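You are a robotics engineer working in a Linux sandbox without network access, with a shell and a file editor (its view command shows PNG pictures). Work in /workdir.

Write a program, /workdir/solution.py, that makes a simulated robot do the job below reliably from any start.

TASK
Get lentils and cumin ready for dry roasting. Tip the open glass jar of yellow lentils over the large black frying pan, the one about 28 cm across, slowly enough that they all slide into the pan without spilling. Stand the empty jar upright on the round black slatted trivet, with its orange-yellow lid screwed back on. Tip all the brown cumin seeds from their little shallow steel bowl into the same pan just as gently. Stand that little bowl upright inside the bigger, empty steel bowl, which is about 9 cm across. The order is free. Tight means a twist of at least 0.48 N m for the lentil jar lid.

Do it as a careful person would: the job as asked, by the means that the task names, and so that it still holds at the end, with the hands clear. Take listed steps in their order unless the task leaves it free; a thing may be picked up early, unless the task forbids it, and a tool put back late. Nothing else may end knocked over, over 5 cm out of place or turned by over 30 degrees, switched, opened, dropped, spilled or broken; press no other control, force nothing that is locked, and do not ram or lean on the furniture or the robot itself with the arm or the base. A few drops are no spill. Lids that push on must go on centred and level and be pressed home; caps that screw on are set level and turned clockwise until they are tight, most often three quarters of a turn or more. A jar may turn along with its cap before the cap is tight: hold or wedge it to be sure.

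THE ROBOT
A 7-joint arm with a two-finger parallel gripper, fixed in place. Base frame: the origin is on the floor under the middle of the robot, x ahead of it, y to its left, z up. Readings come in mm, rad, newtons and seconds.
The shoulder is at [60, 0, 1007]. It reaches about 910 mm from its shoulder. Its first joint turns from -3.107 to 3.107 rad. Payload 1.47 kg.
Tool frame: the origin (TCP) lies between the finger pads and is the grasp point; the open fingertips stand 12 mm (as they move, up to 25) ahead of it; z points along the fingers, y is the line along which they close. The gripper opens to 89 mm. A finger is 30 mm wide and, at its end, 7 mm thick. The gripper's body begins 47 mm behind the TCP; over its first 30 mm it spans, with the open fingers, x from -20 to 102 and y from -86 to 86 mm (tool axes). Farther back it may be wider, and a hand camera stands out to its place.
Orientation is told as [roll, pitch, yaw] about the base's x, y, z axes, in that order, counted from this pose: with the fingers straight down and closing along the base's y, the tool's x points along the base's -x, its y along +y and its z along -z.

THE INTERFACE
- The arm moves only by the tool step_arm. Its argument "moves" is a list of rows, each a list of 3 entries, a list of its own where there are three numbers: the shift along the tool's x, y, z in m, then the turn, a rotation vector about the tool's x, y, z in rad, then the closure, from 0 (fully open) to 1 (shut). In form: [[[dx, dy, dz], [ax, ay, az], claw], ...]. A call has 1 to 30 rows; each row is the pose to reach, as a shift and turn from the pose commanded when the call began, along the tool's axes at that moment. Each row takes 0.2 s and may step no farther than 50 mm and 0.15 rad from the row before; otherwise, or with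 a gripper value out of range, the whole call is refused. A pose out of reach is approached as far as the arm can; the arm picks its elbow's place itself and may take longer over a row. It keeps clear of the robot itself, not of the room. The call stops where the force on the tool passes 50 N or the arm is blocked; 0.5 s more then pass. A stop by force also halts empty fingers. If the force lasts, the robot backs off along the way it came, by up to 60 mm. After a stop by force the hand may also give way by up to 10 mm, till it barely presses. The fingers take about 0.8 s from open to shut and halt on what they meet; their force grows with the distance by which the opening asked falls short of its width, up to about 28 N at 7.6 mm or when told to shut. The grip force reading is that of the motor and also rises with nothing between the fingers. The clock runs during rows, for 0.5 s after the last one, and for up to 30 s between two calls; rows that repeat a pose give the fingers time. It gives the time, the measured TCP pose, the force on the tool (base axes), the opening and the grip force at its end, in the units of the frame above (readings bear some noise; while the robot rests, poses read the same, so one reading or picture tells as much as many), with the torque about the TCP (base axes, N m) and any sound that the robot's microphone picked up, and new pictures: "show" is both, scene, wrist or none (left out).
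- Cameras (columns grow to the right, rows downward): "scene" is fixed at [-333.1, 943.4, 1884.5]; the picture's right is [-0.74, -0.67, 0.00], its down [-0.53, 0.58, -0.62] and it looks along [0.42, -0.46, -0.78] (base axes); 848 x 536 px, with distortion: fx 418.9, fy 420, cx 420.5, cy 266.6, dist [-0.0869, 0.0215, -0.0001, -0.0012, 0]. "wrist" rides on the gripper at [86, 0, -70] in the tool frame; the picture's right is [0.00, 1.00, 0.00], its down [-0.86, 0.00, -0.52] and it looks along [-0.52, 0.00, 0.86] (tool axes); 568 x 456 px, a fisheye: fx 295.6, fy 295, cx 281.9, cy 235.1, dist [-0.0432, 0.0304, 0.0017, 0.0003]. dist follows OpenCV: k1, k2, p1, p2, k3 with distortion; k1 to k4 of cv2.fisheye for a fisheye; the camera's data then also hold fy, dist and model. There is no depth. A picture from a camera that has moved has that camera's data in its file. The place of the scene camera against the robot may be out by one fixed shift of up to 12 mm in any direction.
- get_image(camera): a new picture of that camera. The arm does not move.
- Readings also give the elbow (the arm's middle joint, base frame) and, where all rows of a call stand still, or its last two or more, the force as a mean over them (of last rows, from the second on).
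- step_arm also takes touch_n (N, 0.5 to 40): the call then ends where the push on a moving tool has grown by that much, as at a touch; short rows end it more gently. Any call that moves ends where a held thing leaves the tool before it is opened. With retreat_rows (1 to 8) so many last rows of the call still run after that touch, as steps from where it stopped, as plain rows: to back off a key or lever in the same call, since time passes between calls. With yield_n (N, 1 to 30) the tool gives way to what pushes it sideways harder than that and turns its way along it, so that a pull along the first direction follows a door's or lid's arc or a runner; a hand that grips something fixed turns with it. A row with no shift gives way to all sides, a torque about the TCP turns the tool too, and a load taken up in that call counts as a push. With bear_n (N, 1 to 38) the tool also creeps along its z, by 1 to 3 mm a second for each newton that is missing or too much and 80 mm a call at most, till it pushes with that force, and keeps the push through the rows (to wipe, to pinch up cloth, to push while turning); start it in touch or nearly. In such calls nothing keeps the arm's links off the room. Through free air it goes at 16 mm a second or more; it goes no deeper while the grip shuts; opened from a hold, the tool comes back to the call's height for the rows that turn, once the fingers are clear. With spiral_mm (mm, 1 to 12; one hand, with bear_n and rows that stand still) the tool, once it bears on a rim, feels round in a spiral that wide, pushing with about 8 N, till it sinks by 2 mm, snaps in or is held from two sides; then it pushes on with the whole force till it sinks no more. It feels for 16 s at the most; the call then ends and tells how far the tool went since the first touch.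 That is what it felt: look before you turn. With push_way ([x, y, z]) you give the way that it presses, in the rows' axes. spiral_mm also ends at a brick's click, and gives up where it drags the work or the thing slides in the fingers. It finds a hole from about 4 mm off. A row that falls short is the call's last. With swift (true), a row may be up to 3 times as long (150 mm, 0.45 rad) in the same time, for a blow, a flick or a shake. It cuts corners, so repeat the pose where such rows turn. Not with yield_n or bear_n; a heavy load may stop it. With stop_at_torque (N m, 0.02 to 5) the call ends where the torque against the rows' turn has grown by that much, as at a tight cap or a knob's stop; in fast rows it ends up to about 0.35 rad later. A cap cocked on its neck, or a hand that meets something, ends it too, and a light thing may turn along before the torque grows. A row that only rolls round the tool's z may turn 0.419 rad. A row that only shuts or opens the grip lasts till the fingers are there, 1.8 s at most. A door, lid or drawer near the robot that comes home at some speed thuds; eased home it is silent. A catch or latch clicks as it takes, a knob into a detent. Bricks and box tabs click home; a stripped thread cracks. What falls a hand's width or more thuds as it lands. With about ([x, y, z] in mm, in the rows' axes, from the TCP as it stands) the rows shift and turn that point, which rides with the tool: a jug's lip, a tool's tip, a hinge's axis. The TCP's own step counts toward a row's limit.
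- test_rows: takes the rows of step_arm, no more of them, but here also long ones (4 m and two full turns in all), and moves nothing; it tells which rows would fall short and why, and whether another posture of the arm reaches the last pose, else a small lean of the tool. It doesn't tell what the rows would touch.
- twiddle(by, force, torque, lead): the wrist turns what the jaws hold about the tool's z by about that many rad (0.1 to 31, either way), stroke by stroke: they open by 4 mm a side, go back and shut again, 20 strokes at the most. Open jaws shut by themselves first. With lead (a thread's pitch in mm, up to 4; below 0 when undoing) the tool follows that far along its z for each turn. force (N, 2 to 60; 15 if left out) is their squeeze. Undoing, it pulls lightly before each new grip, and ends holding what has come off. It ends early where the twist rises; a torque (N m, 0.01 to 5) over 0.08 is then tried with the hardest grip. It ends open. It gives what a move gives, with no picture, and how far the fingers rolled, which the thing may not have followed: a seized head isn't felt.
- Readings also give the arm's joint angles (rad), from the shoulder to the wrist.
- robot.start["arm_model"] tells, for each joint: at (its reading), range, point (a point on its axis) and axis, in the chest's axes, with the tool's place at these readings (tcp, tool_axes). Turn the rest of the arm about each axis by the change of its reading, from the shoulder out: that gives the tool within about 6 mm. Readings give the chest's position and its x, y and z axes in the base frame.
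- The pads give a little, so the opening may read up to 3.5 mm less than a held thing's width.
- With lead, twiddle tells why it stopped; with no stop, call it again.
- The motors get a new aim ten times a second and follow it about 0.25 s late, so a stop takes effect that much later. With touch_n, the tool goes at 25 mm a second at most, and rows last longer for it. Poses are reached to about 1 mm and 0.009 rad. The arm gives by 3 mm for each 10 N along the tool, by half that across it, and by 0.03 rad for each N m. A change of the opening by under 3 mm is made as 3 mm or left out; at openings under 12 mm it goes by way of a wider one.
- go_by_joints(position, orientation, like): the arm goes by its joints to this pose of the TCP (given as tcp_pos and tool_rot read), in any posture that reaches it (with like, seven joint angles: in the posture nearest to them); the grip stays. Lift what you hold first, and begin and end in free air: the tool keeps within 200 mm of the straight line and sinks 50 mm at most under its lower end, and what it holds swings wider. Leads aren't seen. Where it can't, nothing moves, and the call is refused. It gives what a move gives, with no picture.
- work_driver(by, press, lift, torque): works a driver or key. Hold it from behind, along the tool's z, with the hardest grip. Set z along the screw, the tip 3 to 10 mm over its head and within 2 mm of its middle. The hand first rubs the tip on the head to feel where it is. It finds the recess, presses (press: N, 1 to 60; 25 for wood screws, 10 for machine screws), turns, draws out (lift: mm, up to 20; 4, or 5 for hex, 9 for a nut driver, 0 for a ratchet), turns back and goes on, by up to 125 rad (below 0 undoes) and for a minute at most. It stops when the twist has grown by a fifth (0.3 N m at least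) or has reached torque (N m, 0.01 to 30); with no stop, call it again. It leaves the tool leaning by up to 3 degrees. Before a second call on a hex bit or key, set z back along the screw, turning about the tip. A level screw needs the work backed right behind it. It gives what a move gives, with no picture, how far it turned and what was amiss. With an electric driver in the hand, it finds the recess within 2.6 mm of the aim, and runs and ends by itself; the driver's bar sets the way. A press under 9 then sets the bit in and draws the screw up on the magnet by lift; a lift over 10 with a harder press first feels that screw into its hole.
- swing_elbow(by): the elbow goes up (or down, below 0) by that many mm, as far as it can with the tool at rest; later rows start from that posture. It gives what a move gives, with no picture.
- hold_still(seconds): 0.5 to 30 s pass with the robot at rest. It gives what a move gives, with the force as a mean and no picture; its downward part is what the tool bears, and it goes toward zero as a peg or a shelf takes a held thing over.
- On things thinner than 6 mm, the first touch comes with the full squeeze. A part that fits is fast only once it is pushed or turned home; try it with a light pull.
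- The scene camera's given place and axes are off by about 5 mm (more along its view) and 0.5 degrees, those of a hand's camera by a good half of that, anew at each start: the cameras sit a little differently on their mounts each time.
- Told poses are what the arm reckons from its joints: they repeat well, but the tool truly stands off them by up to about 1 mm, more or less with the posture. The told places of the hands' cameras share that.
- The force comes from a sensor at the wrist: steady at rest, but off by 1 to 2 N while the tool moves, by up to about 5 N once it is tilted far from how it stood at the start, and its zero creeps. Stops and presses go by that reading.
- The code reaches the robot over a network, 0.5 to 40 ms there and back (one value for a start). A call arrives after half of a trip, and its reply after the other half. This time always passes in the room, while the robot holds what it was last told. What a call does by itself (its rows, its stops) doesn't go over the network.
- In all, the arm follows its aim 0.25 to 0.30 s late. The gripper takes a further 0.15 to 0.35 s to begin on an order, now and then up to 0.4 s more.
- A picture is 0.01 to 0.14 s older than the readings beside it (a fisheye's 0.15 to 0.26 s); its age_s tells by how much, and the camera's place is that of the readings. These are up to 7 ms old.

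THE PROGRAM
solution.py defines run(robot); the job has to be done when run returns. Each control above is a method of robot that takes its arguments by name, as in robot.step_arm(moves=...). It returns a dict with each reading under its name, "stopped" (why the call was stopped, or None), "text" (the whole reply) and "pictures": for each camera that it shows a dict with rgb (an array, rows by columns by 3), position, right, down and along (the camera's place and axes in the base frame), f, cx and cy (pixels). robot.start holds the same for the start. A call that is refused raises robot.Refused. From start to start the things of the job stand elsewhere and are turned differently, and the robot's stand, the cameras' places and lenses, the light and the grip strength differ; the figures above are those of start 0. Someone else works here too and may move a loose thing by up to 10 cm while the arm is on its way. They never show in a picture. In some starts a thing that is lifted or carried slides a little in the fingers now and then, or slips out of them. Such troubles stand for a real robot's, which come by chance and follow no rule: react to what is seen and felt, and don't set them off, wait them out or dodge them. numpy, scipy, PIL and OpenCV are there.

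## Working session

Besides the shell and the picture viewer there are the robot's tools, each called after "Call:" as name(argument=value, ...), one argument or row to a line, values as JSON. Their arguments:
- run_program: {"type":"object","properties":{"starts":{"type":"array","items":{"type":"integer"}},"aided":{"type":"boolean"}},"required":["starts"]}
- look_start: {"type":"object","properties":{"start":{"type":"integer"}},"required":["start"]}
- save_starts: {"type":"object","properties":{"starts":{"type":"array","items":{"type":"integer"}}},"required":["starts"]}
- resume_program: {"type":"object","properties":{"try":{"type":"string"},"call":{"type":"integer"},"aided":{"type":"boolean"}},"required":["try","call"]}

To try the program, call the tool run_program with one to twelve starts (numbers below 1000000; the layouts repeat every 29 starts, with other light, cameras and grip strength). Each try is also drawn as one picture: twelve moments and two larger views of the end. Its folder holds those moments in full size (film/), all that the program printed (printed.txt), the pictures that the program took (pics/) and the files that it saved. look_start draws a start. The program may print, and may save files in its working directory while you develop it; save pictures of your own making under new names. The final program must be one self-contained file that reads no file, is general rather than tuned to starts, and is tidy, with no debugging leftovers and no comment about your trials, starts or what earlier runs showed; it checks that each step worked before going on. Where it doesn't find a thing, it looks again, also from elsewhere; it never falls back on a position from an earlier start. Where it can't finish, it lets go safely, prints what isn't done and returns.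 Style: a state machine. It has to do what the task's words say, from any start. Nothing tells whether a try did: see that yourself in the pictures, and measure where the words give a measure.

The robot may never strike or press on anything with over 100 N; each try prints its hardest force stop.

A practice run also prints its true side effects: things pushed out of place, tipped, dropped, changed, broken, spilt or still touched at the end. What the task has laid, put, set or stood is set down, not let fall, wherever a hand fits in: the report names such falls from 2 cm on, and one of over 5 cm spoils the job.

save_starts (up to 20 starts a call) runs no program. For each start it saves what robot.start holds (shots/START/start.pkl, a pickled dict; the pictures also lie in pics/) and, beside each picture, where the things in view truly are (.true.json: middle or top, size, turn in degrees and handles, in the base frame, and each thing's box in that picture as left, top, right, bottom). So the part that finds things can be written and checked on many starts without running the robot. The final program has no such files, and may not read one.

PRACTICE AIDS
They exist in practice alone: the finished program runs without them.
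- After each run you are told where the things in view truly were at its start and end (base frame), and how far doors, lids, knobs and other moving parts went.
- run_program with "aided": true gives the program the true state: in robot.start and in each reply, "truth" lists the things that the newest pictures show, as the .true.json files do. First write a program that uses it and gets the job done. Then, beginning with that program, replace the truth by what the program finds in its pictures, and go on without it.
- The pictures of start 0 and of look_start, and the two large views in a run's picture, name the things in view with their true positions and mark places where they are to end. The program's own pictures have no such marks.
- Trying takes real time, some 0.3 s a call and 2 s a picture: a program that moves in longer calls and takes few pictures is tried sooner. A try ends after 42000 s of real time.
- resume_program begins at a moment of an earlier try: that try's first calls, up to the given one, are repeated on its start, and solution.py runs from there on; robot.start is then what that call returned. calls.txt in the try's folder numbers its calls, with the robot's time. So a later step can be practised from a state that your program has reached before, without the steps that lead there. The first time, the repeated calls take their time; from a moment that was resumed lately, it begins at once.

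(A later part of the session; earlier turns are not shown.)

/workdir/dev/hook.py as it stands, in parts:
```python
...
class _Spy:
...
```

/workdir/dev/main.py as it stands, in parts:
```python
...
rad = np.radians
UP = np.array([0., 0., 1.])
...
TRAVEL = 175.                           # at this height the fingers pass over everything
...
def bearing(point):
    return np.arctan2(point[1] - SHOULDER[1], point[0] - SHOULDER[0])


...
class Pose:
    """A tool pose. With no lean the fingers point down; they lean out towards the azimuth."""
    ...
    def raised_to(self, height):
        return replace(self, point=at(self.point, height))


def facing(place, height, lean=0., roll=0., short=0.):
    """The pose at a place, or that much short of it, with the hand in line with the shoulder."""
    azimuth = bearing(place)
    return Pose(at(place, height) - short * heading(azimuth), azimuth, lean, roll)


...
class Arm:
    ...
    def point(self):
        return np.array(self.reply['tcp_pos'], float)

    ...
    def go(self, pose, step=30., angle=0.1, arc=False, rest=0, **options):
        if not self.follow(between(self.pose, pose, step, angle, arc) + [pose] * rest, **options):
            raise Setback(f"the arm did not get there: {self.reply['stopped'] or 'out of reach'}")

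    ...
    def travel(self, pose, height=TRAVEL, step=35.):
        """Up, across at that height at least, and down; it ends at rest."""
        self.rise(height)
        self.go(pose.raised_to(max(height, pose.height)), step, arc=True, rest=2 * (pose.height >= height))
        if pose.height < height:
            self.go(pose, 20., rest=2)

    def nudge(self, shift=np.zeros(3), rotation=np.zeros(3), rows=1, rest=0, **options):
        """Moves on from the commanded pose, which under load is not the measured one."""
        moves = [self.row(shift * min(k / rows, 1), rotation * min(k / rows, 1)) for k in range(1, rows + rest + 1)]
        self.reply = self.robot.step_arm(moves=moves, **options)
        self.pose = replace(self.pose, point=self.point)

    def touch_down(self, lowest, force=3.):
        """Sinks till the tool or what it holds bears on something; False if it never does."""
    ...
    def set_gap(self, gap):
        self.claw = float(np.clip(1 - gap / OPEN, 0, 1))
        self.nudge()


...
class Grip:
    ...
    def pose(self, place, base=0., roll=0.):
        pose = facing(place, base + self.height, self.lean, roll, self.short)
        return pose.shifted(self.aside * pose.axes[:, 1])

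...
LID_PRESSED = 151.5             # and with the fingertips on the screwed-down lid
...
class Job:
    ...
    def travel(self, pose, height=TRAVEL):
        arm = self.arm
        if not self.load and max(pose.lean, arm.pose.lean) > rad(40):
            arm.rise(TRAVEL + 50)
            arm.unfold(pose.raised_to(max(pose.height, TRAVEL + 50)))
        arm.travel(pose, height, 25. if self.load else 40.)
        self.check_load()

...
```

View /workdir/runs/024_start0/film.png

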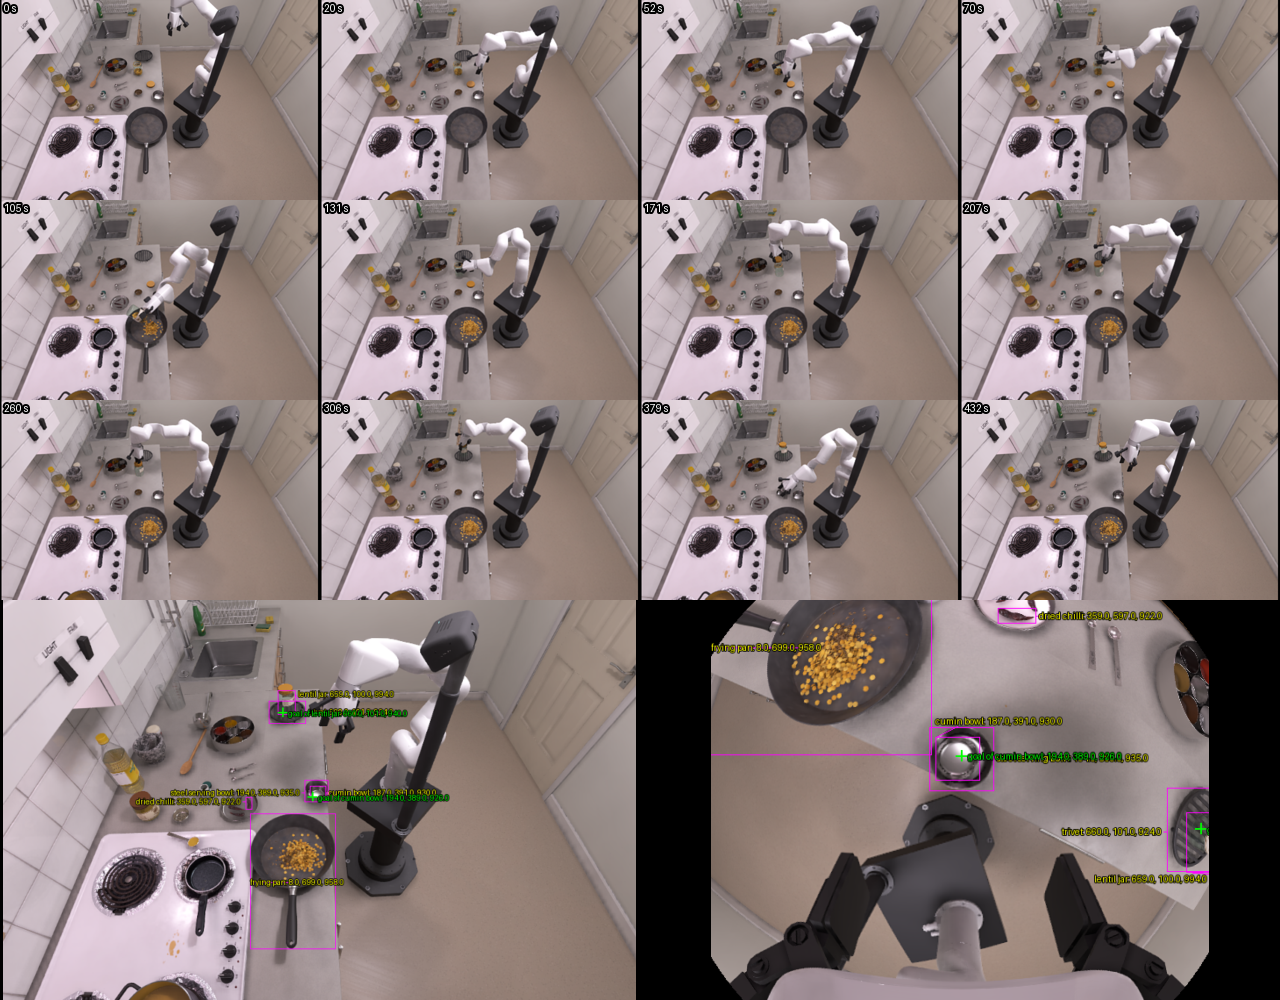

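```bash
cd /workdir; ls -la dev/e*.py; grep -l "press\|twist" dev/e*.py; tail -n 45 dev/e14.py; for r in 012 013 014 015 016 017 018; do echo == $r; tail -n 14 runs/${r}_start0/printed.txt | cut -c1-170; done
```

```text
-rw-r--r-- 1 agent agent 1127 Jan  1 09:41 dev/e1.py
-rw-r--r-- 1 agent agent  862 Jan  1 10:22 dev/e10.py
-rw-r--r-- 1 agent agent 1464 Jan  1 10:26 dev/e11.py
-rw-r--r-- 1 agent agent  494 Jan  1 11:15 dev/e12.py
-rw-r--r-- 1 agent agent  806 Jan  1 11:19 dev/e13.py
-rw-r--r-- 1 agent agent 1203 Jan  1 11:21 dev/e14.py
-rw-r--r-- 1 agent agent  823 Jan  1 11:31 dev/e15.py
-rw-r--r-- 1 agent agent 1865 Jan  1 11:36 dev/e16.py
-rw-r--r-- 1 agent agent 1386 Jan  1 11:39 dev/e17.py
-rw-r--r-- 1 agent agent 1400 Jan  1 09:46 dev/e2.py
-rw-r--r-- 1 agent agent 1688 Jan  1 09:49 dev/e3.py
-rw-r--r-- 1 agent agent  833 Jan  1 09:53 dev/e4.py
-rw-r--r-- 1 agent agent 1026 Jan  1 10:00 dev/e5.py
-rw-r--r-- 1 agent agent  856 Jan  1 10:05 dev/e6.py
-rw-r--r-- 1 agent agent  310 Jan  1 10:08 dev/e7.py
-rw-r--r-- 1 agent agent 1110 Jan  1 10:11 dev/e8.py
-rw-r--r-- 1 agent agent  778 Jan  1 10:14 dev/e9.py
dev/e7.py
dev/e8.py
def run(robot):
    a=Arm(robot); a.claw=1-26/89
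    c=np.array(truth(a.last)['cumin bowl']['centre']); c[2]=915; az=azim(c); R=tool(az)
    y=R[:,1]
    g=c+y*28+UP*(22-9+24.7)
    a.go(g+UP*30,R,hold=1); a.go(g,mm=6,hold=2,show='wrist'); a.rep('at'); a.tr('cumin bowl'); a.keep('x')
    a.grip(1.); a.rep('pinch'); a.tr('cumin bowl')
    a.go(g+UP*60,mm=10,hold=2,show='wrist'); a.rep('lift'); a.tr('cumin bowl'); a.keep('x')
    off=np.array(truth(a.last)['cumin bowl']['centre'])-a.p; print('off',off, a.R.T@off)
    s=np.array([191,390,915.]); az=azim(s); R=tool(az); y=R[:,1]
    t=s+y*(28-7)
    a.go([t[0],t[1],a.p[2]],R,hold=2,show='wrist'); a.rep('above'); a.tr('cumin bowl','steel serving bowl'); a.keep('x')
    a.go(t+UP*66,mm=8,hold=3,show='wrist'); a.rep('in'); a.tr('cumin bowl','steel serving bowl'); a.keep('x')
    for z in (60,55,50,46,43,41,39):
        a.go(t+UP*z,mm=2,hold=2); a.rep('z%d'%z); a.tr('cumin bowl','steel serving bowl')
        if F(a)[2]>3: break
    a.grip(1-12/89,show='wrist'); a.rep('rel'); a.tr('cumin bowl','steel serving bowl'); a.keep('x')
    a.go(a.p+UP*80,mm=6,hold=2,show='wrist'); a.rep('lift'); a.tr('cumin bowl','steel serving bowl'); a.keep('lift')
== 012
above [ 453.7  241.1 1074.2] F [-0.3 -0.5 -0.2] T [0.08, -0.04, 0.01] gap 46.0 0.0 jar 28.0 rel 241.0
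  STOP stopped in row 8: the force on the tool changed by as much as was asked; the commanded pose now lies on the row's line, as far along as the tool got
Traceback (most recent call last):
  File "solution.py", line 108, in run
    step(45,n=1,hold=1); s2(a,'p')
    ~~~~^^^^^^^^^^^^^^^
TypeError: run.<locals>.step() got multiple values for argument 'n'
== 013
    step(45,D(5),n=1,hold=0); s2(a,'t')
    ~~~~^^^^^^^^^^^^^^^^^^^^
  File "solution.py", line 106, in step
    rel(a,np.array([f[0]*.3,f[1]*.3,-dz]),(t[0]*.02,t[1]*.02,-turn),**kw)
    ~~~^^^^^^^^^^^^^^^^^^^^^^^^^^^^^^^^^^^^^^^^^^^^^^^^^^^^^^^^^^^^^^^^^^
  File "solution.py", line 88, in rel
    a.last=a.r.step_arm(moves=mv,**kw)
           ~~~~~~~~~~~~^^^^^^^^^^^^^^^
           ~~~~~~~~~~~~^^
Refused: -0.02921348314606731 is not a number from 0 to 1
== 014
  STOP stopped in row 8: the force on the tool changed by as much as was asked; the commanded pose now lies on the row's line, as far along as the tool got
p [ 453.8  240.8 1066.1] F [-2.3 -1.8  7.5] T [0.02, 0.06, 0.02] gap 32.5 0.5 jar 18.0 rel 253.0
p [ 453.7  240.6 1065.8] F [-2.7 -1.6 14.3] T [-0.02, 0.13, 0.01] gap 33.3 1.5 jar 18.0 rel 253.0
p [ 453.   240.8 1065.8] F [-2.7 -2.5 20.6] T [-0.1, 0.15, 0.02] gap 33.5 3.1 jar 18.0 rel 253.0
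p [ 453.3  240.6 1065.6] F [-2.8 -1.8 27.3] T [-0.07, 0.24, 0.03] gap 34.3 4.6 jar 18.0 rel 253.0
p [ 453.2  240.7 1065.3] F [-2.7 -2.8 34.4] T [-0.05, 0.2, 0.02] gap 35.1 6.9 jar 18.0 rel 253.0
p [ 453.1  241.  1064.7] F [-1.4 -0.5 40.1] T [-0.11, 0.11, 0.0] gap 37.7 9.6 jar 18.0 rel 253.0
p [ 455.2  239.4 1061.2] F [ 0.3 -2.7 39. ] T [-0.2, -0.06, 0.08] gap 45.5 15.1 jar 18.0 rel 253.0
t [ 451.2  239.2 1037.1] F [ 1.4  2.  10.7] T [0.05, 0.03, 0.02] gap 65.3 9.9 jar 17.0 rel 253.0
t [ 451.3  239.2 1032.2] F [-0.3 -0.2  9.7] T [0.06, -0.04, 0.02] gap 68.4 8.0 jar 17.0 rel 254.0
t [ 451.1  239.3 1025.8] F [-0.2  0.6  8.6] T [0.01, -0.06, 0.02] gap 70.5 5.2 jar 17.0 rel 254.0
t [ 451.   239.4 1020.8] F [ 0.5 -1.3  9.1] T [0.07, -0.05, 0.08] gap 71.5 3.3 jar 17.0 rel 254.0
t [ 451.5  240.2 1019.4] F [-2.6 -1.2 14.4] T [0.1, -0.18, 0.09] gap 72.0 2.5 jar 16.0 rel 253.0
  STOP stopped in row 4: the held thing left the tool; the commanded pose is now the measured one
== 015
roll 135 tilt 118 t 93.7 [  90.3  656.7 1065. ] err [-1.7 -1.4  1.3] [0.002 0.005 0.003] F [-0.94, -0.18, -1.53] T [0.23, -0.01, -0.15] gap 59.5 27.6 q [1.78, 0.33, -0.34
      cumin bowl [96.0, 674.0, 1070.0] yaw -53.0 tilt 118 {'foot_top_z': [1029.0, 1111.0]}
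roll 150 tilt 127 t 96.8 [  90.3  656.7 1065. ] err [-2.  -1.8  0.9] [0.001 0.001 0.002] F [-0.8, -0.47, -1.43] T [0.18, -0.02, -0.13] gap 59.5 27.8 q [1.88, 0.34, -0.45,
      cumin bowl [93.0, 673.0, 1071.0] yaw -56.0 tilt 127 {'foot_top_z': [1030.0, 1112.0]}
roll 165 tilt 133 t 100.0 [  90.3  656.7 1065. ] err [-1.6 -1.8  1.1] [0.002 0.003 0.003] F [-1.07, -0.6, -1.54] T [0.21, -0.02, -0.18] gap 59.5 27.9 q [1.92, 0.35, -0.51
      cumin bowl [91.0, 674.0, 1072.0] yaw -62.0 tilt 133 {'foot_top_z': [1033.0, 1111.0]}
upright t 105.6 [  90.3  656.7 1065. ] err [-1.9 -1.8  1.5] [0.004 0.002 0.007] F [-0.6, -0.4, -1.0] T [0.12, -0.04, -0.07] gap 59.5 28.3 q [1.22, 0.14, 0.32, 2.09, 0.02,
   >> ["stopped in row 6: the force on the tool changed by as much as was asked; the commanded pose now lies on the row's line, as far along as the tool got"]
   resync stopped in row 6: the force on the tool changed by as much as was asked; the commanded pose now lies on the row's line, as far along as the tool got [-1.2  0.1 
down t 112.0 [331.7 461.2 943. ] err [0. 0. 0.] [0. 0. 0.] F [-1.0, -0.6, -0.4] T [0.14, -0.14, -0.07] gap 59.5 27.4 q [1.26, 0.06, -0.24, 2.63, -0.05, -0.51, 0.05]
      cumin bowl [336.0, 469.0, 926.0] yaw -135.0 tilt 0 {'foot_top_z': [915.0, 937.0]}
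      cumin bowl [336.0, 469.0, 926.0] yaw -135.0 tilt 0 {'foot_top_z': [915.0, 937.0]}
      cumin bowl [336.0, 469.0, 926.0] yaw -135.0 tilt 0 {'foot_top_z': [915.0, 937.0]}
top t 117.5 [ 337.  468. 1035.] err [0.3 0.1 0.6] [-0.006 -0.001  0.   ] F [-0.46, -0.71, 0.03] T [0.08, -0.07, 0.01] gap 20.0 0.0 q [0.83, 0.24, 0.23, 1.56, -0.06, 1.36,
== 016
gap 30 t 124.4 [335.8 469.7 947.1] err [0.1 0.  0.5] [ 0.001 -0.001 -0.   ] F [-0.61, -0.31, -0.29] T [0.05, -0.07, 0.01] gap 29.6 0.1 q [0.83, 0.27, 0.24, 1.77, -0.07, 1
      cumin bowl [336.0, 470.0, 926.0] yaw -135.0 tilt 0 {'foot_top_z': [915.0, 937.0]}
gap 34 t 125.4 [335.8 469.7 947.1] err [0.1 0.1 0.5] [ 0.001 -0.001 -0.   ] F [-0.65, -0.3, -0.31] T [0.05, -0.08, 0.0] gap 33.5 0.1 q [0.83, 0.27, 0.24, 1.77, -0.07, 1.1
      cumin bowl [336.0, 470.0, 926.0] yaw -135.0 tilt 0 {'foot_top_z': [915.0, 937.0]}
gap 38 t 126.3 [335.8 469.7 947.1] err [0.1 0.  0.4] [ 0.001 -0.001 -0.   ] F [-0.64, -0.36, -0.35] T [0.06, -0.07, 0.01] gap 37.7 0.0 q [0.83, 0.27, 0.24, 1.77, -0.07, 1
      cumin bowl [336.0, 470.0, 926.0] yaw -135.0 tilt 1 {'foot_top_z': [915.0, 938.0]}
gap 42 t 127.3 [335.8 469.7 947.1] err [0.1 0.  0.3] [ 0.001 -0.001 -0.   ] F [-0.66, -0.32, -0.41] T [0.06, -0.1, 0.0] gap 41.6 0.1 q [0.83, 0.27, 0.24, 1.77, -0.07, 1.1
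      cumin bowl [336.0, 470.0, 927.0] yaw -135.0 tilt 1 {'foot_top_z': [915.0, 938.0]}
gap 46 t 128.2 [335.8 469.7 947.1] err [0.1 0.  0.2] [ 0.001 -0.001 -0.   ] F [-0.64, -0.28, -0.46] T [0.05, -0.07, 0.01] gap 46.0 0.0 q [0.83, 0.27, 0.24, 1.77, -0.07, 1
      cumin bowl [336.0, 470.0, 927.0] yaw -135.0 tilt 1 {'foot_top_z': [916.0, 939.0]}
gap 50 t 129.5 [335.8 469.7 947.1] err [0.1 0.  0.1] [ 0.001 -0.001 -0.   ] F [-0.65, -0.28, -0.47] T [0.04, -0.08, 0.01] gap 50.7 0.0 q [0.83, 0.27, 0.24, 1.77, -0.07, 1
      cumin bowl [336.0, 470.0, 928.0] yaw -136.0 tilt 0 {'foot_top_z': [917.0, 939.0]}
lift t 132.9 [ 335.8  469.7 1007.1] err [-0.3 -0.1  0.4] [ 0.001 -0.001 -0.   ] F [-0.43, -0.38, -0.29] T [0.06, -0.05, 0.02] gap 50.7 0.1 q [0.82, 0.23, 0.25, 1.64, -0.0
      cumin bowl [336.0, 470.0, 988.0] yaw -136.0 tilt 1 {'foot_top_z': [977.0, 1000.0]}
== 017
      cumin bowl [332.0, 470.0, 926.0] yaw -135.0 tilt 0 {'foot_top_z': [915.0, 937.0]}
      steel serving bowl [192.0, 390.0, 935.0] yaw 41.0 tilt 0 {'foot_top_z': [915.0, 955.0]}
   >> ["stopped in row 3: the force on the tool changed by as much as was asked; the commanded pose now lies on the row's line, as far along as the tool got"]
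   resync stopped in row 3: the force on the tool changed by as much as was asked; the commanded pose now lies on the row's line, as far along as the tool got [ 0.8 -0.4 
touch t 143.3 [191.8 389.6 964.2] err [0. 0. 0.] [0. 0. 0.] F [-0.2, -0.3, -0.6] T [0.04, -0.03, 0.0] gap 49.1 0.0 q [0.87, -0.2, 0.35, 2.25, 0.08, 1.09, -0.07]
      cumin bowl [332.0, 470.0, 926.0] yaw -135.0 tilt 0 {'foot_top_z': [915.0, 937.0]}
      steel serving bowl [192.0, 390.0, 936.0] yaw 41.0 tilt 0 {'foot_top_z': [916.0, 956.0]}
      cumin bowl [332.0, 470.0, 926.0] yaw -135.0 tilt 0 {'foot_top_z': [915.0, 937.0]}
rel t 145.2 [191.8 389.6 966.2] err [-0.2  0.2  1.5] [ 0.002 -0.001  0.   ] F [-0.04, -0.42, 0.04] T [0.06, -0.02, 0.0] gap 25.2 0.1 q [0.87, -0.2, 0.35, 2.24, 0.08, 1.09
      cumin bowl [332.0, 470.0, 926.0] yaw -135.0 tilt 0 {'foot_top_z': [915.0, 937.0]}
      steel serving bowl [192.0, 392.0, 935.0] yaw 41.0 tilt 0 {'foot_top_z': [915.0, 955.0]}
lift t 147.8 [ 191.8  389.6 1046.2] err [-0.6  0.3  0.9] [ 0.002 -0.001  0.   ] F [-0.11, -0.39, -0.01] T [0.03, 0.0, 0.01] gap 25.2 0.1 q [0.86, -0.24, 0.34, 2.05, 0.08,
      cumin bowl [332.0, 470.0, 926.0] yaw -135.0 tilt 0 {'foot_top_z': [915.0, 937.0]}
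      steel serving bowl [192.0, 392.0, 935.0] yaw 41.0 tilt 0 {'foot_top_z': [915.0, 955.0]}
== 018
      cumin bowl [188.0, 392.0, 938.0] yaw -123.0 tilt 10 {'foot_top_z': [920.0, 955.0]}
      steel serving bowl [191.0, 390.0, 935.0] yaw 42.0 tilt 0 {'foot_top_z': [915.0, 955.0]}
z50 t 134.4 [210.9 383.3 965. ] err [-0.   0.7 -0.3] [ 0.007 -0.     0.001] F [-0.22, -0.49, 1.49] T [0.02, 0.04, 0.01] gap 7.3 27.9 q [0.85, -0.2, 0.33, 2.25, 0.08, 1.07
      cumin bowl [188.0, 392.0, 933.0] yaw -123.0 tilt 10 {'foot_top_z': [916.0, 951.0]}
      steel serving bowl [191.0, 390.0, 935.0] yaw 42.0 tilt 0 {'foot_top_z': [915.0, 955.0]}
z46 t 135.7 [210.9 383.3 961. ] err [-0.1  0.9  3.2] [0.01  0.002 0.002] F [-1.18, -1.8, 6.64] T [0.04, 0.12, 0.03] gap 7.5 27.9 q [0.85, -0.2, 0.33, 2.25, 0.08, 1.07, -0
      cumin bowl [188.0, 392.0, 933.0] yaw -123.0 tilt 9 {'foot_top_z': [916.0, 950.0]}
      steel serving bowl [191.0, 390.0, 935.0] yaw 42.0 tilt 0 {'foot_top_z': [915.0, 955.0]}
rel t 137.7 [210.9 383.3 961. ] err [-0.2  0.6  3.1] [0.009 0.004 0.001] F [-0.5, -0.28, 0.07] T [0.03, -0.04, 0.0] gap 11.7 0.0 q [0.85, -0.2, 0.32, 2.26, 0.08, 1.07, -0
      cumin bowl [188.0, 392.0, 930.0] yaw -123.0 tilt 0 {'foot_top_z': [919.0, 941.0]}
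      steel serving bowl [193.0, 390.0, 935.0] yaw 42.0 tilt 0 {'foot_top_z': [915.0, 955.0]}
lift t 141.4 [ 210.9  383.3 1041. ] err [-0.2 -0.2 -0.9] [0.009 0.004 0.001] F [-0.29, -0.31, 0.03] T [0.05, -0.04, 0.0] gap 11.7 0.0 q [0.84, -0.25, 0.31, 2.08, 0.09, 1.
      cumin bowl [188.0, 392.0, 930.0] yaw -123.0 tilt 0 {'foot_top_z': [919.0, 941.0]}
      steel serving bowl [193.0, 390.0, 935.0] yaw 42.0 tilt 0 {'foot_top_z': [915.0, 955.0]}
```

```bash
cd /workdir; cat dev/e6.py dev/e7.py dev/e8.py; for r in 007 008 009 010 011; do echo == $r; grep -v "^ *STOP" runs/${r}_start0/printed.txt | tail -n 22 | cut -c1-130; done
```

```text
def run(robot):
    a=Arm(robot); a.claw=1.
    st(a,'start')
    p0=a.p.copy()
    for k in range(4):
        a.rows([(a.p,a.R)]*3,bear_n=38); a.sync(); st(a,'bear38')
    a.grip(0.); a.sync()
    j=np.array(truth(a.last)['lentil jar lid']['centre'])
    a.go([j[0],j[1],1048],hold=2); a.grip(1.)
    a.go(a.p+UP*50,hold=1); st(a,'lift')
    t=np.array([660,101,0]); az=azim(t)
    a.go([660,101,1090],tool(az,0,-D(60)),hold=2); st(a,'over')
    a.go([660,101,1060],mm=2,touch_n=5); st(a,'touch')
    a.grip(0.); a.sync()
    j=np.array(truth(a.last)['lentil jar lid']['centre'])
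    a.go([j[0],j[1],1066],hold=2); a.grip(1.); st(a,'regrip')
    a.rows([(a.p,a.R)]*8,bear_n=25); a.sync(); st(a,'bear')
    for k in range(12):
        a.go(a.p,a.R@rv([0,0,D(6)]),rad=0.04,hold=1,bear_n=25); a.sync(); st(a,'turn')
        if a.last['torque'][2]>0.7: break
def run(robot):
    a=Arm(robot); a.claw=1.
    a.rep('s')
    a.go(a.p-UP*4,mm=1,hold=2); a.rep('press')
    p0=a.p.copy(); d=a.R[:,1]
    for k in range(5):
        a.go(a.p+d*4,mm=2); a.rep('drag'); a.tr('lentil jar')
    a.rows([(a.p,a.R)]*3,bear_n=5,push_way=list(a.R.T@-UP)); print(a.last['text'][:900])
def rel(a,dp=(0,0,0),dw=(0,0,0),n=2,hold=2,**kw):
    R=rot(a.last['tool_rot'])
    mv=[[(R.T@np.array(dp)/1000*min(k,n)/n).tolist(),(R.T@np.array(dw)*min(k,n)/n).tolist(),a.claw] for k in range(1,n+hold+1)]
    a.last=a.r.step_arm(moves=mv,**kw)
    if a.last['stopped']: print('  STOP',a.last['stopped'])
def F(a): return np.array(a.last.get('mean force',a.last['contact_force']))
def run(robot):
    a=Arm(robot); a.claw=1.
    rel(a,(0,0,8)); a.claw=0; rel(a); rel(a,(0,0,35)); a.sync(); st(a,'free')
    az=azim(a.p)
    j=np.array(truth(a.last)['lentil jar lid']['centre'])
    a.go([j[0],j[1],1072],tool(az,0,-D(GR)),rad=0.14,hold=3,claw=1-GAP/89); st(a,'above')
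    f0=F(a); t0=np.array(a.last['torque'])
    a.go([j[0],j[1],1050],mm=2,touch_n=4); st(a,'touch')
    for n in (12,24,36,43,44,44):
        f=F(a)-f0; t=np.array(a.last['torque'])-t0
        rel(a,(f[0]*.2,f[1]*.2,-(n-f[2])*.3),(t[0]*.02,t[1]*.02,0)); st(a,'press %d'%n)
    for k in range(8):
        f=F(a)-f0; t=np.array(a.last['torque'])-t0
        rel(a,(f[0]*.1,f[1]*.1,-(44-f[2])*.3),(0,0,-D(5)),hold=0); st(a,'turn')
GAP=50;GR=20
== 007
   resync stopped in row 8: the force on the tool changed by as much as was asked; the commanded pose now lies on the row's line, 
touch [ 458.5  243.1 1064.3] F [-0.4, -0.4, 0.8] T [0.04, -0.04, 0.0] gap 49.7 jar [458.0, 243.0, 976.0] -12.0 0 rel 248.0
bear 20 [ 457.5  243.8 1065.1] F [-4.46, -3.03, 17.25] T [-0.14, 0.37, 0.05] gap 43.2 jar [458.0, 243.0, 977.0] -12.0 0 rel 248.0
bear 30 [ 457.6  243.6 1060.8] F [-7.34, -4.66, 27.79] T [-0.17, 0.45, 0.02] gap 58.0 jar [458.0, 243.0, 977.0] -12.0 0 rel 248.0
bear 38 [ 458.   243.7 1062.1] F [-10.36, -5.31, 36.57] T [-0.2, 0.72, 0.02] gap 54.1 jar [458.0, 243.0, 977.0] -12.0 0 rel 248.0
turn [ 457.7  245.4 1062.1] F [-9.5, -4.1, 37.4] T [-0.18, 0.57, 0.23] gap 54.1 jar [458.0, 244.0, 976.0] -16.0 0 rel 248.0
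turn [ 458.4  246.5 1061.9] F [-7.9, -2.0, 37.4] T [-0.19, 0.47, 0.25] gap 54.1 jar [459.0, 246.0, 976.0] -19.0 0 rel 248.0
turn [ 459.2  247.7 1061.9] F [-5.8, 1.9, 37.7] T [-0.2, 0.25, 0.27] gap 54.3 jar [460.0, 247.0, 976.0] -23.0 0 rel 248.0
turn [ 460.3  248.4 1062.1] F [-2.8, 2.0, 36.8] T [-0.16, 0.0, 0.32] gap 54.1 jar [462.0, 247.0, 976.0] -27.0 0 rel 248.0
turn [ 461.7  248.2 1061.9] F [-1.0, 3.2, 37.6] T [-0.18, -0.07, 0.31] gap 54.1 jar [464.0, 247.0, 977.0] -31.0 0 rel 248.0
turn [ 462.4  248.  1062. ] F [2.0, 3.5, 37.1] T [-0.42, -0.24, 0.29] gap 54.1 jar [465.0, 246.0, 977.0] -35.0 0 rel 248.0
turn [ 464.   247.2 1062. ] F [2.7, 2.0, 38.1] T [-0.43, -0.33, 0.34] gap 54.1 jar [466.0, 245.0, 977.0] -39.0 0 rel 248.0
turn [ 464.8  246.5 1062.2] F [3.5, 1.7, 38.4] T [-0.61, -0.39, 0.27] gap 52.8 jar [467.0, 244.0, 977.0] -42.0 0 rel 249.0
hold [ 464.8  246.5 1062.2] F [3.62, 1.71, 38.35] T [-0.6, -0.36, 0.23] gap 52.8 jar [467.0, 244.0, 977.0] -42.0 0 rel 249.0
deeper [ 464.9  246.5 1062.1] F [3.32, 1.59, 39.32] T [-0.63, -0.35, 0.2] gap 53.3 jar [467.0, 244.0, 977.0] -43.0 0 rel 248.0
deeper [ 464.9  246.5 1062. ] F [2.93, 1.47, 40.65] T [-0.61, -0.36, 0.17] gap 53.3 jar [467.0, 244.0, 977.0] -43.0 0 rel 248.0
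turn [ 465.6  245.8 1062.1] F [5.41, -0.18, 40.59] T [-0.72, -0.42, 0.4] gap 53.3 jar [468.0, 244.0, 977.0] -45.0 0 rel 250.0
turn [ 466.6  244.8 1062.3] F [7.59, -0.34, 40.68] T [-0.84, -0.44, 0.27] gap 52.8 jar [469.0, 242.0, 977.0] -50.0 0 rel 249.0
turn [ 467.5  243.4 1062.6] F [8.46, -1.85, 40.32] T [-0.9, -0.45, 0.33] gap 52.0 jar [470.0, 241.0, 977.0] -54.0 0 rel 249.0
turn [ 467.5  241.8 1062.5] F [9.34, -4.08, 40.53] T [-0.97, -0.41, 0.26] gap 52.5 jar [470.0, 239.0, 977.0] -58.0 0 rel 249.0
turn [ 467.8  240.6 1062.5] F [9.01, -5.86, 40.72] T [-1.13, -0.38, 0.38] gap 52.5 jar [470.0, 237.0, 977.0] -62.0 0 rel 249.0
turn [ 467.5  239.8 1062.3] F [7.91, -7.89, 41.48] T [-1.16, -0.32, 0.39] gap 52.5 jar [469.0, 236.0, 977.0] -65.0 0 rel 250.0
== 008
bear38 [ 454.5  239.4 1048.5] F [-5.76, -2.92, 16.65] T [-0.4, 0.2, -0.05] gap 67.6 jar [454.0, 240.0, 977.0] 32.0 0 rel 217.0 138
bear38 [ 455.2  238.9 1043.1] F [-8.25, -6.58, 29.89] T [-0.24, 0.24, -0.03] gap 67.1 jar [454.0, 240.0, 977.0] 32.0 0 rel 215.0 1
bear38 [ 455.5  238.5 1036.7] F [-7.06, -6.77, 30.64] T [-0.39, 0.34, -0.03] gap 67.1 jar [454.0, 240.0, 976.0] 32.0 0 rel 215.0 1
bear38 [ 455.5  238.5 1036.5] F [-8.4, -7.17, 35.72] T [-0.55, 0.43, -0.06] gap 67.1 jar [454.0, 240.0, 976.0] 32.0 0 rel 215.0 13
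   resync None [ -2.3   0.4 -24.8]
lift [ 451.4  240.5 1072.9] F [-0.6, -0.3, -3.1] T [0.05, -0.07, 0.01] gap 67.1 jar [454.0, 240.0, 1013.0] 32.0 0 rel 215.0 138.0
over [ 659.9  101.  1089.4] F [-0.37, -0.19, -2.93] T [0.02, -0.07, 0.01] gap 67.1 jar [659.0, 99.0, 1029.0] -50.0 0 rel 215.0 138
touch [ 660.2  101.2 1060. ] F [-1.0, -0.4, -3.2] T [0.05, -0.13, 0.0] gap 67.1 jar [660.0, 99.0, 999.0] -50.0 0 rel 215.0 138.0
regrip [ 660.    96.8 1065.8] F [-0.17, -0.45, -0.04] T [0.07, -0.05, 0.02] gap 67.1 jar [660.0, 97.0, 994.0] -49.0 0 rel 215.0 13
bear [ 659.8   96.7 1065.5] F [-1.67, -0.9, 18.88] T [0.15, 0.42, 0.06] gap 67.1 jar [660.0, 97.0, 994.0] -49.0 0 rel 215.0 138.0
turn [ 659.9   96.7 1065.3] F [-3.8, -1.5, 24.8] T [0.14, 0.24, 0.09] gap 67.1 jar [660.0, 97.0, 994.0] -49.0 0 rel 221.0 138.0
turn [ 659.9   96.7 1065.3] F [-4.0, -0.9, 24.9] T [0.09, 0.19, 0.09] gap 67.1 jar [660.0, 97.0, 994.0] -49.0 0 rel 227.0 138.0
turn [ 659.7   96.8 1065.5] F [-3.9, -0.9, 25.4] T [0.05, 0.22, 0.08] gap 67.1 jar [660.0, 97.0, 994.0] -49.0 0 rel 233.0 138.0
turn [ 659.7   96.8 1065.5] F [-4.4, -0.8, 25.5] T [0.06, 0.21, 0.13] gap 67.1 jar [660.0, 97.0, 994.0] -49.0 0 rel 239.0 138.0
turn [ 660.8   96.8 1065.3] F [-1.4, -0.6, 24.4] T [0.02, -0.07, 0.19] gap 67.1 jar [661.0, 97.0, 994.0] -53.0 0 rel 241.0 138.0
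turn [ 661.2   97.3 1065.4] F [0.4, -0.1, 24.9] T [0.03, -0.09, 0.19] gap 67.1 jar [662.0, 97.0, 994.0] -59.0 0 rel 241.0 138.0
turn [ 661.1   97.  1065.3] F [0.4, -0.6, 25.2] T [0.04, -0.05, 0.18] gap 67.1 jar [662.0, 97.0, 994.0] -65.0 0 rel 241.0 138.0
turn [ 661.4   97.2 1065.3] F [-1.1, -0.4, 25.3] T [0.01, -0.11, 0.17] gap 67.1 jar [662.0, 97.0, 994.0] -71.0 0 rel 241.0 138.0
turn [ 661.8   96.2 1065.2] F [0.6, -1.7, 25.6] T [-0.03, 0.08, 0.21] gap 67.1 jar [662.0, 97.0, 994.0] -77.0 0 rel 241.0 138.0
turn [ 661.9   96.5 1065.1] F [0.4, -0.1, 25.1] T [0.02, -0.04, 0.17] gap 67.1 jar [662.0, 97.0, 994.0] -83.0 0 rel 241.0 138.0
turn [ 661.7   96.2 1064.9] F [-1.0, -0.8, 23.7] T [-0.16, -0.24, 0.16] gap 67.1 jar [662.0, 97.0, 994.0] -89.0 0 rel 241.0 138.0
turn [ 661.8   96.2 1064.8] F [1.4, -0.4, 24.8] T [0.0, -0.09, 0.16] gap 67.1 jar [662.0, 97.0, 994.0] -95.0 0 rel 241.0 138.0
== 009
      lentil jar [450.0, 239.0, 977.0] yaw 52.0 tilt 0 {'foot_top_z': [915.0, 1038.0]}
drag t 61.5 [453.2 232.9 983. ] err [-0.7  2.4  4. ] [ 0.007 -0.009  0.01 ] F [-4.2, 2.9, 6.1] T [0.15, -0.2, -0.06] gap 76.4 27.1
      lentil jar [453.0, 235.0, 977.0] yaw 53.0 tilt 0 {'foot_top_z': [915.0, 1038.0]}
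drag t 62.7 [455.2 229.4 983. ] err [-1.   2.7  4. ] [ 0.006 -0.01   0.01 ] F [-3.2, 3.0, 5.5] T [0.18, -0.27, -0.02] gap 76.4 27.
      lentil jar [455.0, 232.0, 977.0] yaw 53.0 tilt 0 {'foot_top_z': [915.0, 1038.0]}
drag t 63.8 [457.3 226.  983. ] err [-0.   1.1  4. ] [ 0.006 -0.013  0.006] F [-3.3, 2.4, 5.8] T [0.17, -0.32, -0.06] gap 76.4 27.
      lentil jar [458.0, 227.0, 977.0] yaw 52.0 tilt 0 {'foot_top_z': [915.0, 1038.0]}
drag t 65.0 [459.4 222.6 983. ] err [-0.5  2.1  4.2] [ 0.007 -0.012  0.009] F [-3.9, 2.1, 5.6] T [0.2, -0.24, 0.02] gap 76.4 27.6 
      lentil jar [459.0, 225.0, 977.0] yaw 52.0 tilt 0 {'foot_top_z': [915.0, 1038.0]}
time_s: 66.1
tcp_pos: [459.1, 224.6, 987.3]
tool_rot: [-0.007, 1.272, -2.592]
contact_force: [-2.3, 2.0, 2.6]
mean force: [-2.28, 2.02, 3.27]
torque: [0.2, -0.28, -0.01]
finger_gap: 76.4
grip_force: 27.3
joint angles: [0.634, -0.03, -0.187, 2.932, -0.12, -1.033, 0.026]
elbow: [100.0, 17.0, 1301.0]
joints allow a turn about the tool's z of: [2.967, -2.967]
chest position: [-0.1, 0.1, 1007.0]
chest axes: [[1.0, 0.0, 0.0001], [0.0, 1.0, 0.0], [-0.0001, 0.0, 1.0]]
== 010
free [ 454.5  239.9 1067.4] F [-0.43, -0.54, 0.2] T [0.04, -0.04, 0.01] gap 88.4 jar [454.0, 241.0, 976.0] 28.0 0 rel 241.0 138.0
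above [ 454.   240.8 1072. ] F [-0.28, -0.49, -0.15] T [0.08, -0.05, 0.01] gap 49.7 jar [454.0, 241.0, 976.0] 28.0 0 rel 241.0 138
   >> ["stopped in row 7: the force on the tool changed by as much as was asked; the commanded pose now lies on the row's line, as
   resync stopped in row 7: the force on the tool changed by as much as was asked; the commanded pose now lies on the row's line, 
touch [ 454.3  240.6 1064.5] F [-0.3, -0.2, 0.9] T [0.0, -0.06, 0.02] gap 49.7 jar [454.0, 241.0, 976.0] 28.0 0 rel 241.0 138.0
press 12 [ 454.3  240.6 1064.3] F [-0.9, -0.75, 4.75] T [-0.02, -0.01, 0.02] gap 49.7 jar [454.0, 241.0, 976.0] 28.0 0 rel 241.0 1
press 24 [ 453.8  240.9 1064. ] F [-1.3, -1.89, 12.98] T [-0.02, -0.02, 0.02] gap 50.7 jar [454.0, 241.0, 976.0] 28.0 0 rel 241.0 
press 36 [ 453.2  242.3 1064.9] F [-4.0, -2.11, 21.14] T [0.07, 0.25, 0.04] gap 43.7 jar [454.0, 241.0, 976.0] 28.0 0 rel 241.0 13
press 43 [ 453.2  242.2 1058.5] F [-4.91, -1.54, 29.63] T [0.02, 0.1, -0.14] gap 64.0 jar [454.0, 241.0, 976.0] 28.0 0 rel 241.0 1
press 44 [ 453.5  242.1 1062.9] F [-4.97, -1.49, 37.19] T [0.04, 0.15, -0.05] gap 51.2 jar [454.0, 241.0, 976.0] 28.0 0 rel 241.0 
press 44 [ 452.7  243.  1061.1] F [-3.74, 0.02, 36.17] T [-0.03, 0.28, 0.14] gap 54.9 jar [454.0, 241.0, 976.0] 28.0 0 rel 241.0 1
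turn [ 452.8  242.9 1060.3] F [-4.0, -0.8, 38.2] T [-0.09, 0.31, 0.31] gap 56.4 jar [454.0, 241.0, 976.0] 28.0 0 rel 246.0 138.0
turn [ 452.9  242.8 1061.2] F [-1.8, -0.3, 40.7] T [-0.21, 0.26, 0.48] gap 54.1 jar [454.0, 241.0, 976.0] 28.0 0 rel 250.0 138.0
turn [ 453.2  243.  1060.5] F [-2.1, -1.9, 41.9] T [-0.1, 0.2, 0.49] gap 54.9 jar [454.0, 241.0, 976.0] 25.0 0 rel 251.0 138.0
turn [ 454.   242.1 1059.1] F [1.7, -0.5, 40.0] T [-0.12, 0.14, 0.37] gap 55.9 jar [454.0, 241.0, 976.0] 25.0 0 rel 252.0 138.0
turn [ 454.5  240.6 1054. ] F [5.2, -1.7, 29.5] T [0.08, 0.08, -0.01] gap 56.7 jar [454.0, 241.0, 977.0] 25.0 0 rel 252.0 138.0
turn [ 451.7  240.5 1031.5] F [2.0, 0.8, 9.1] T [0.05, 0.02, 0.02] gap 68.9 jar [454.0, 240.0, 977.0] 24.0 1 rel 252.0 138.0
turn [ 451.8  240.1 1021.1] F [2.3, 0.1, 9.0] T [0.11, 0.06, 0.06] gap 72.8 jar [454.0, 240.0, 977.0] 23.0 0 rel 252.0 138.0
turn [ 452.3  240.2 1019. ] F [-1.7, -3.4, 22.0] T [0.15, 0.05, 0.18] gap 74.1 jar [454.0, 240.0, 976.0] 21.0 0 rel 252.0 138.0
== 011
h [ 454.   240.7 1064.8] F [-2.2 -2.  17.9] T [-0.07, 0.14, 0.03] gap 43.7 5.0 jar 28.0 rel 241.0
h [ 454.   240.9 1065. ] F [-1.6 -2.  17.7] T [-0.09, 0.1, 0.03] gap 42.4 3.3 jar 28.0 rel 241.0
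h [ 454.   240.9 1065. ] F [-1.6 -2.  17.7] T [-0.11, 0.12, 0.03] gap 42.4 3.7 jar 28.0 rel 241.0
== rebase 44 [ 453.8  242.2 1073.8] F [-0.2 -0.3  0.1] T [0.04, -0.04, 0.01] gap 43.9 0.1 jar 28.0 rel 241.0
p [ 454.   242.6 1065.2] F [-0.9 -0.9  3.1] T [0.02, 0.01, -0.01] gap 43.9 0.1 jar 28.0 rel 241.0
p [ 454.   242.6 1065.1] F [-2.  -1.4  6.3] T [-0.01, 0.01, 0.0] gap 44.5 0.1 jar 28.0 rel 241.0
p [ 454.1  242.7 1065. ] F [-3.  -2.  10.3] T [-0.03, 0.06, 0.01] gap 44.7 1.6 jar 29.0 rel 242.0
p [ 454.2  242.8 1064.8] F [-3.7 -2.6 13.6] T [-0.04, 0.11, 0.01] gap 45.2 2.5 jar 29.0 rel 242.0
p [ 454.2  242.7 1064.6] F [-4.5 -3.  16.5] T [-0.07, 0.14, 0.01] gap 45.5 3.3 jar 29.0 rel 242.0
p [ 453.8  242.4 1064.4] F [-4.6 -3.1 19.4] T [-0.05, 0.14, 0.01] gap 46.0 4.6 jar 29.0 rel 242.0
== quick 34 [ 453.3  242.6 1074. ] F [-0.1 -0.5 -0.4] T [0.07, -0.04, 0.01] gap 34.1 0.1 jar 29.0 rel 242.0
p [ 453.2  243.6 1065.4] F [-3.9 -0.8 18.9] T [0.0, 0.19, -0.02] gap 34.8 3.8 jar 29.0 rel 242.0
h [ 453.1  243.6 1066.3] F [-4.  -1.1 19.4] T [0.04, 0.21, -0.02] gap 30.4 2.9 jar 29.0 rel 242.0
h [ 453.1  243.6 1066.3] F [-4.  -1.1 19.4] T [0.01, 0.2, -0.01] gap 30.4 2.9 jar 29.0 rel 242.0
h [ 453.1  243.6 1066.3] F [-4.  -1.1 19.4] T [0.02, 0.24, 0.01] gap 30.4 2.9 jar 29.0 rel 242.0
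== rebase 52 [ 453.6  241.7 1073.7] F [-0.  -0.3 -0.2] T [0.03, -0.01, 0.01] gap 51.5 0.1 jar 29.0 rel 242.0
p [ 453.9  242.3 1064.3] F [-0.8 -0.9  3.1] T [0.07, 0.02, 0.02] gap 51.5 0.7 jar 29.0 rel 242.0
p [ 453.8  242.4 1064.1] F [-1.7 -1.3  6.2] T [0.05, 0.04, 0.02] gap 52.0 0.7 jar 29.0 rel 242.0
p [ 453.7  242.5 1063.9] F [-2.8 -2.  10.8] T [0.02, 0.09, 0.01] gap 52.5 1.7 jar 29.0 rel 242.0
p [ 453.9  242.8 1063.6] F [-3.8 -2.4 13.8] T [-0.03, 0.09, 0.02] gap 52.8 3.4 jar 29.0 rel 242.0
p [ 454.1  242.6 1063.5] F [-5.1 -2.4 16.8] T [-0.01, 0.17, 0.01] gap 53.3 4.4 jar 29.0 rel 242.0
p [ 453.9  242.8 1063.3] F [-5.5 -3.3 19.8] T [-0.06, 0.17, 0.01] gap 53.6 5.4 jar 29.0 rel 242.0
```

```bash
cd /workdir; cat dev/e10.py; grep -n "0.9\|gap" dev/e11.py | head; head -c 1500 runs/013_start0/printed.txt; sed -n 100,108p runs/024_start0/calls.txt | cut -c1-150
cat > dev/x1.py <<'E'

def _rel(spy):
    T=spy.T
    return (T['jar']['yaw'],(T['lid']['yaw']-T['jar']['yaw'])%360) if 'jar' in T and 'lid' in T else None
def _say(spy,a,f0,t0,tag):
    print(tag,a.point.round(1),(a.force-f0).round(1),(a.torque-t0).round(2),a.gap,a.reply['grip_force'],_rel(spy),a.reply['stopped'] or '')
def run(robot):
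    spy=_Spy(robot); job=Job(spy); spy.job=job; a=job.arm
    jar=np.array(spy.T['lid']['centre'][:2],float)
    a.pose=Pose(a.point,bearing(a.point),rad(20))
    job.travel(facing(jar,TRAVEL,roll=rad(-60)))
    a.set_gap(0); a.go(a.pose.raised_to(LID_PRESSED+12),rest=3)
    f0,t0=a.force,a.torque
    a.touch_down(LID_PRESSED-6,4.)
    press=46
    for k in range(22):
        f,t=a.force-f0,a.torque-t0
        turning=f[2]>press-3
        a.nudge(np.append(0.3*f[:2],np.clip(0.6*(f[2]-press),-8,5)),np.append(0.02*t[:2],-rad(3)*turning),rest=1)
        _say(spy,a,f0,t0,'t' if turning else 'p')
    a.nudge(45*UP,rows=6); _say(spy,a,f0,t0,'up')
E
cat dev/main.py dev/hook.py dev/x1.py > solution.py
```

```text
def run(robot):
    a=Arm(robot); a.claw=1.
    rel(a,(0,0,8)); a.claw=0; rel(a); rel(a,(0,0,35)); a.sync()
    az=azim(a.p)
    for gap in (18,32):
        j=np.array(truth(a.last)['lentil jar lid']['centre'])
        a.go([j[0],j[1],1075],tool(az,0,-D(20)),rad=0.14,hold=3,claw=1-gap/89); s2(a,'above')
        f0=F(a); t0=np.array(a.last['torque'])
        rel(a,(0,0,-16),n=8,hold=0,touch_n=4)
        def step(N,turn=0,**kw):
            a.claw=1-min(a.last['finger_gap']+0.9,45)/89
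            f=F(a)-f0; t=np.array(a.last['torque'])-t0
            dz=np.clip((N-f[2])*.6,-5,5)
            rel(a,np.array([f[0]*.3,f[1]*.3,-dz]),(t[0]*.02,t[1]*.02,-turn),**kw)
        for k in range(7):
            step(45,n=1,hold=1); s2(a,'p')
        for k in range(5):
            step(45,D(5),n=1,hold=0); s2(a,'t')
        rel(a,(0,0,40)); rel(a,(0,0,10)); a.sync()
14:    for r0,r1 in ((0,90),(90,105),(105,120),(120,135),(135,150),(150,165)):
above [ 453.7  241.1 1074.2] F [-0.3 -0.5 -0.2] T [0.08, -0.04, 0.01] gap 46.0 0.0 jar 28.0 rel 241.0
  STOP stopped in row 8: the force on the tool changed by as much as was asked; the commanded pose now lies on the row's line, as far along as the tool got
p [ 454.   240.9 1064.8] F [-1.2 -0.9  6.3] T [-0.01, 0.06, 0.02] gap 46.0 1.0 jar 28.0 rel 241.0
p [ 453.9  241.  1064.5] F [-1.  -0.5 11.5] T [0.04, 0.07, 0.02] gap 46.3 1.8 jar 28.0 rel 241.0
p [ 453.6  240.9 1064.4] F [-1.9 -1.1 16.4] T [0.0, 0.12, 0.02] gap 47.3 3.7 jar 28.0 rel 241.0
p [ 453.8  240.8 1064.1] F [-1.4 -2.1 21.9] T [0.01, 0.08, 0.02] gap 48.1 5.4 jar 28.0 rel 241.0
p [ 453.9  240.7 1063.9] F [-3.1 -2.  27.7] T [0.02, 0.21, 0.02] gap 48.9 7.2 jar 28.0 rel 241.0
p [ 453.9  240.8 1064.1] F [-2.5 -2.6 33.9] T [-0.05, 0.15, 0.03] gap 47.3 9.3 jar 28.0 rel 241.0
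p [ 453.8  241.2 1062.5] F [-2.7 -1.  36.3] T [0.02, 0.12, -0.01] gap 53.3 13.1 jar 28.0 rel 241.0
p [ 451.3  240.5 1042. ] F [ 0.4  1.4 13.7] T [0.04, -0.07, 0.0] gap 66.8 6.1 jar 29.0 rel 242.0
p [ 450.9  239.7 1035.9] F [-1.4 -1.  10.7] T [0.03, -0.02, 0.0] gap 75.1 6.1 jar 29.0 rel 242.0
p [ 450.4  239.5 1032.2] F [-1.  -0.7 10.1] T [0.03, -0.02, 0.02] gap 83.7 6.0 jar 28.0 rel 241.0
t [ 450.4  239.9 1028.4] F [0.6 0.5 9.7] T [0.04, 0.0, 0.01] gap 87.1 6.7 jar 28.0 rel 241.0
t [ 451.3  240.4 1025.7] F [-0.1 -0.4 10.7] T [-0.03, -0.06, 0.02] gap 91.3 6.7 jar 25.0 rel 242.0
Traceback (most recent call last):
101 199.2 s step_arm
102 200.3 s step_arm
103 206.8 s step_arm
104 208.0 s step_arm
105 208.0 s get_image
106 211.9 s step_arm
107 213.4 s step_arm
108 214.8 s step_arm
```

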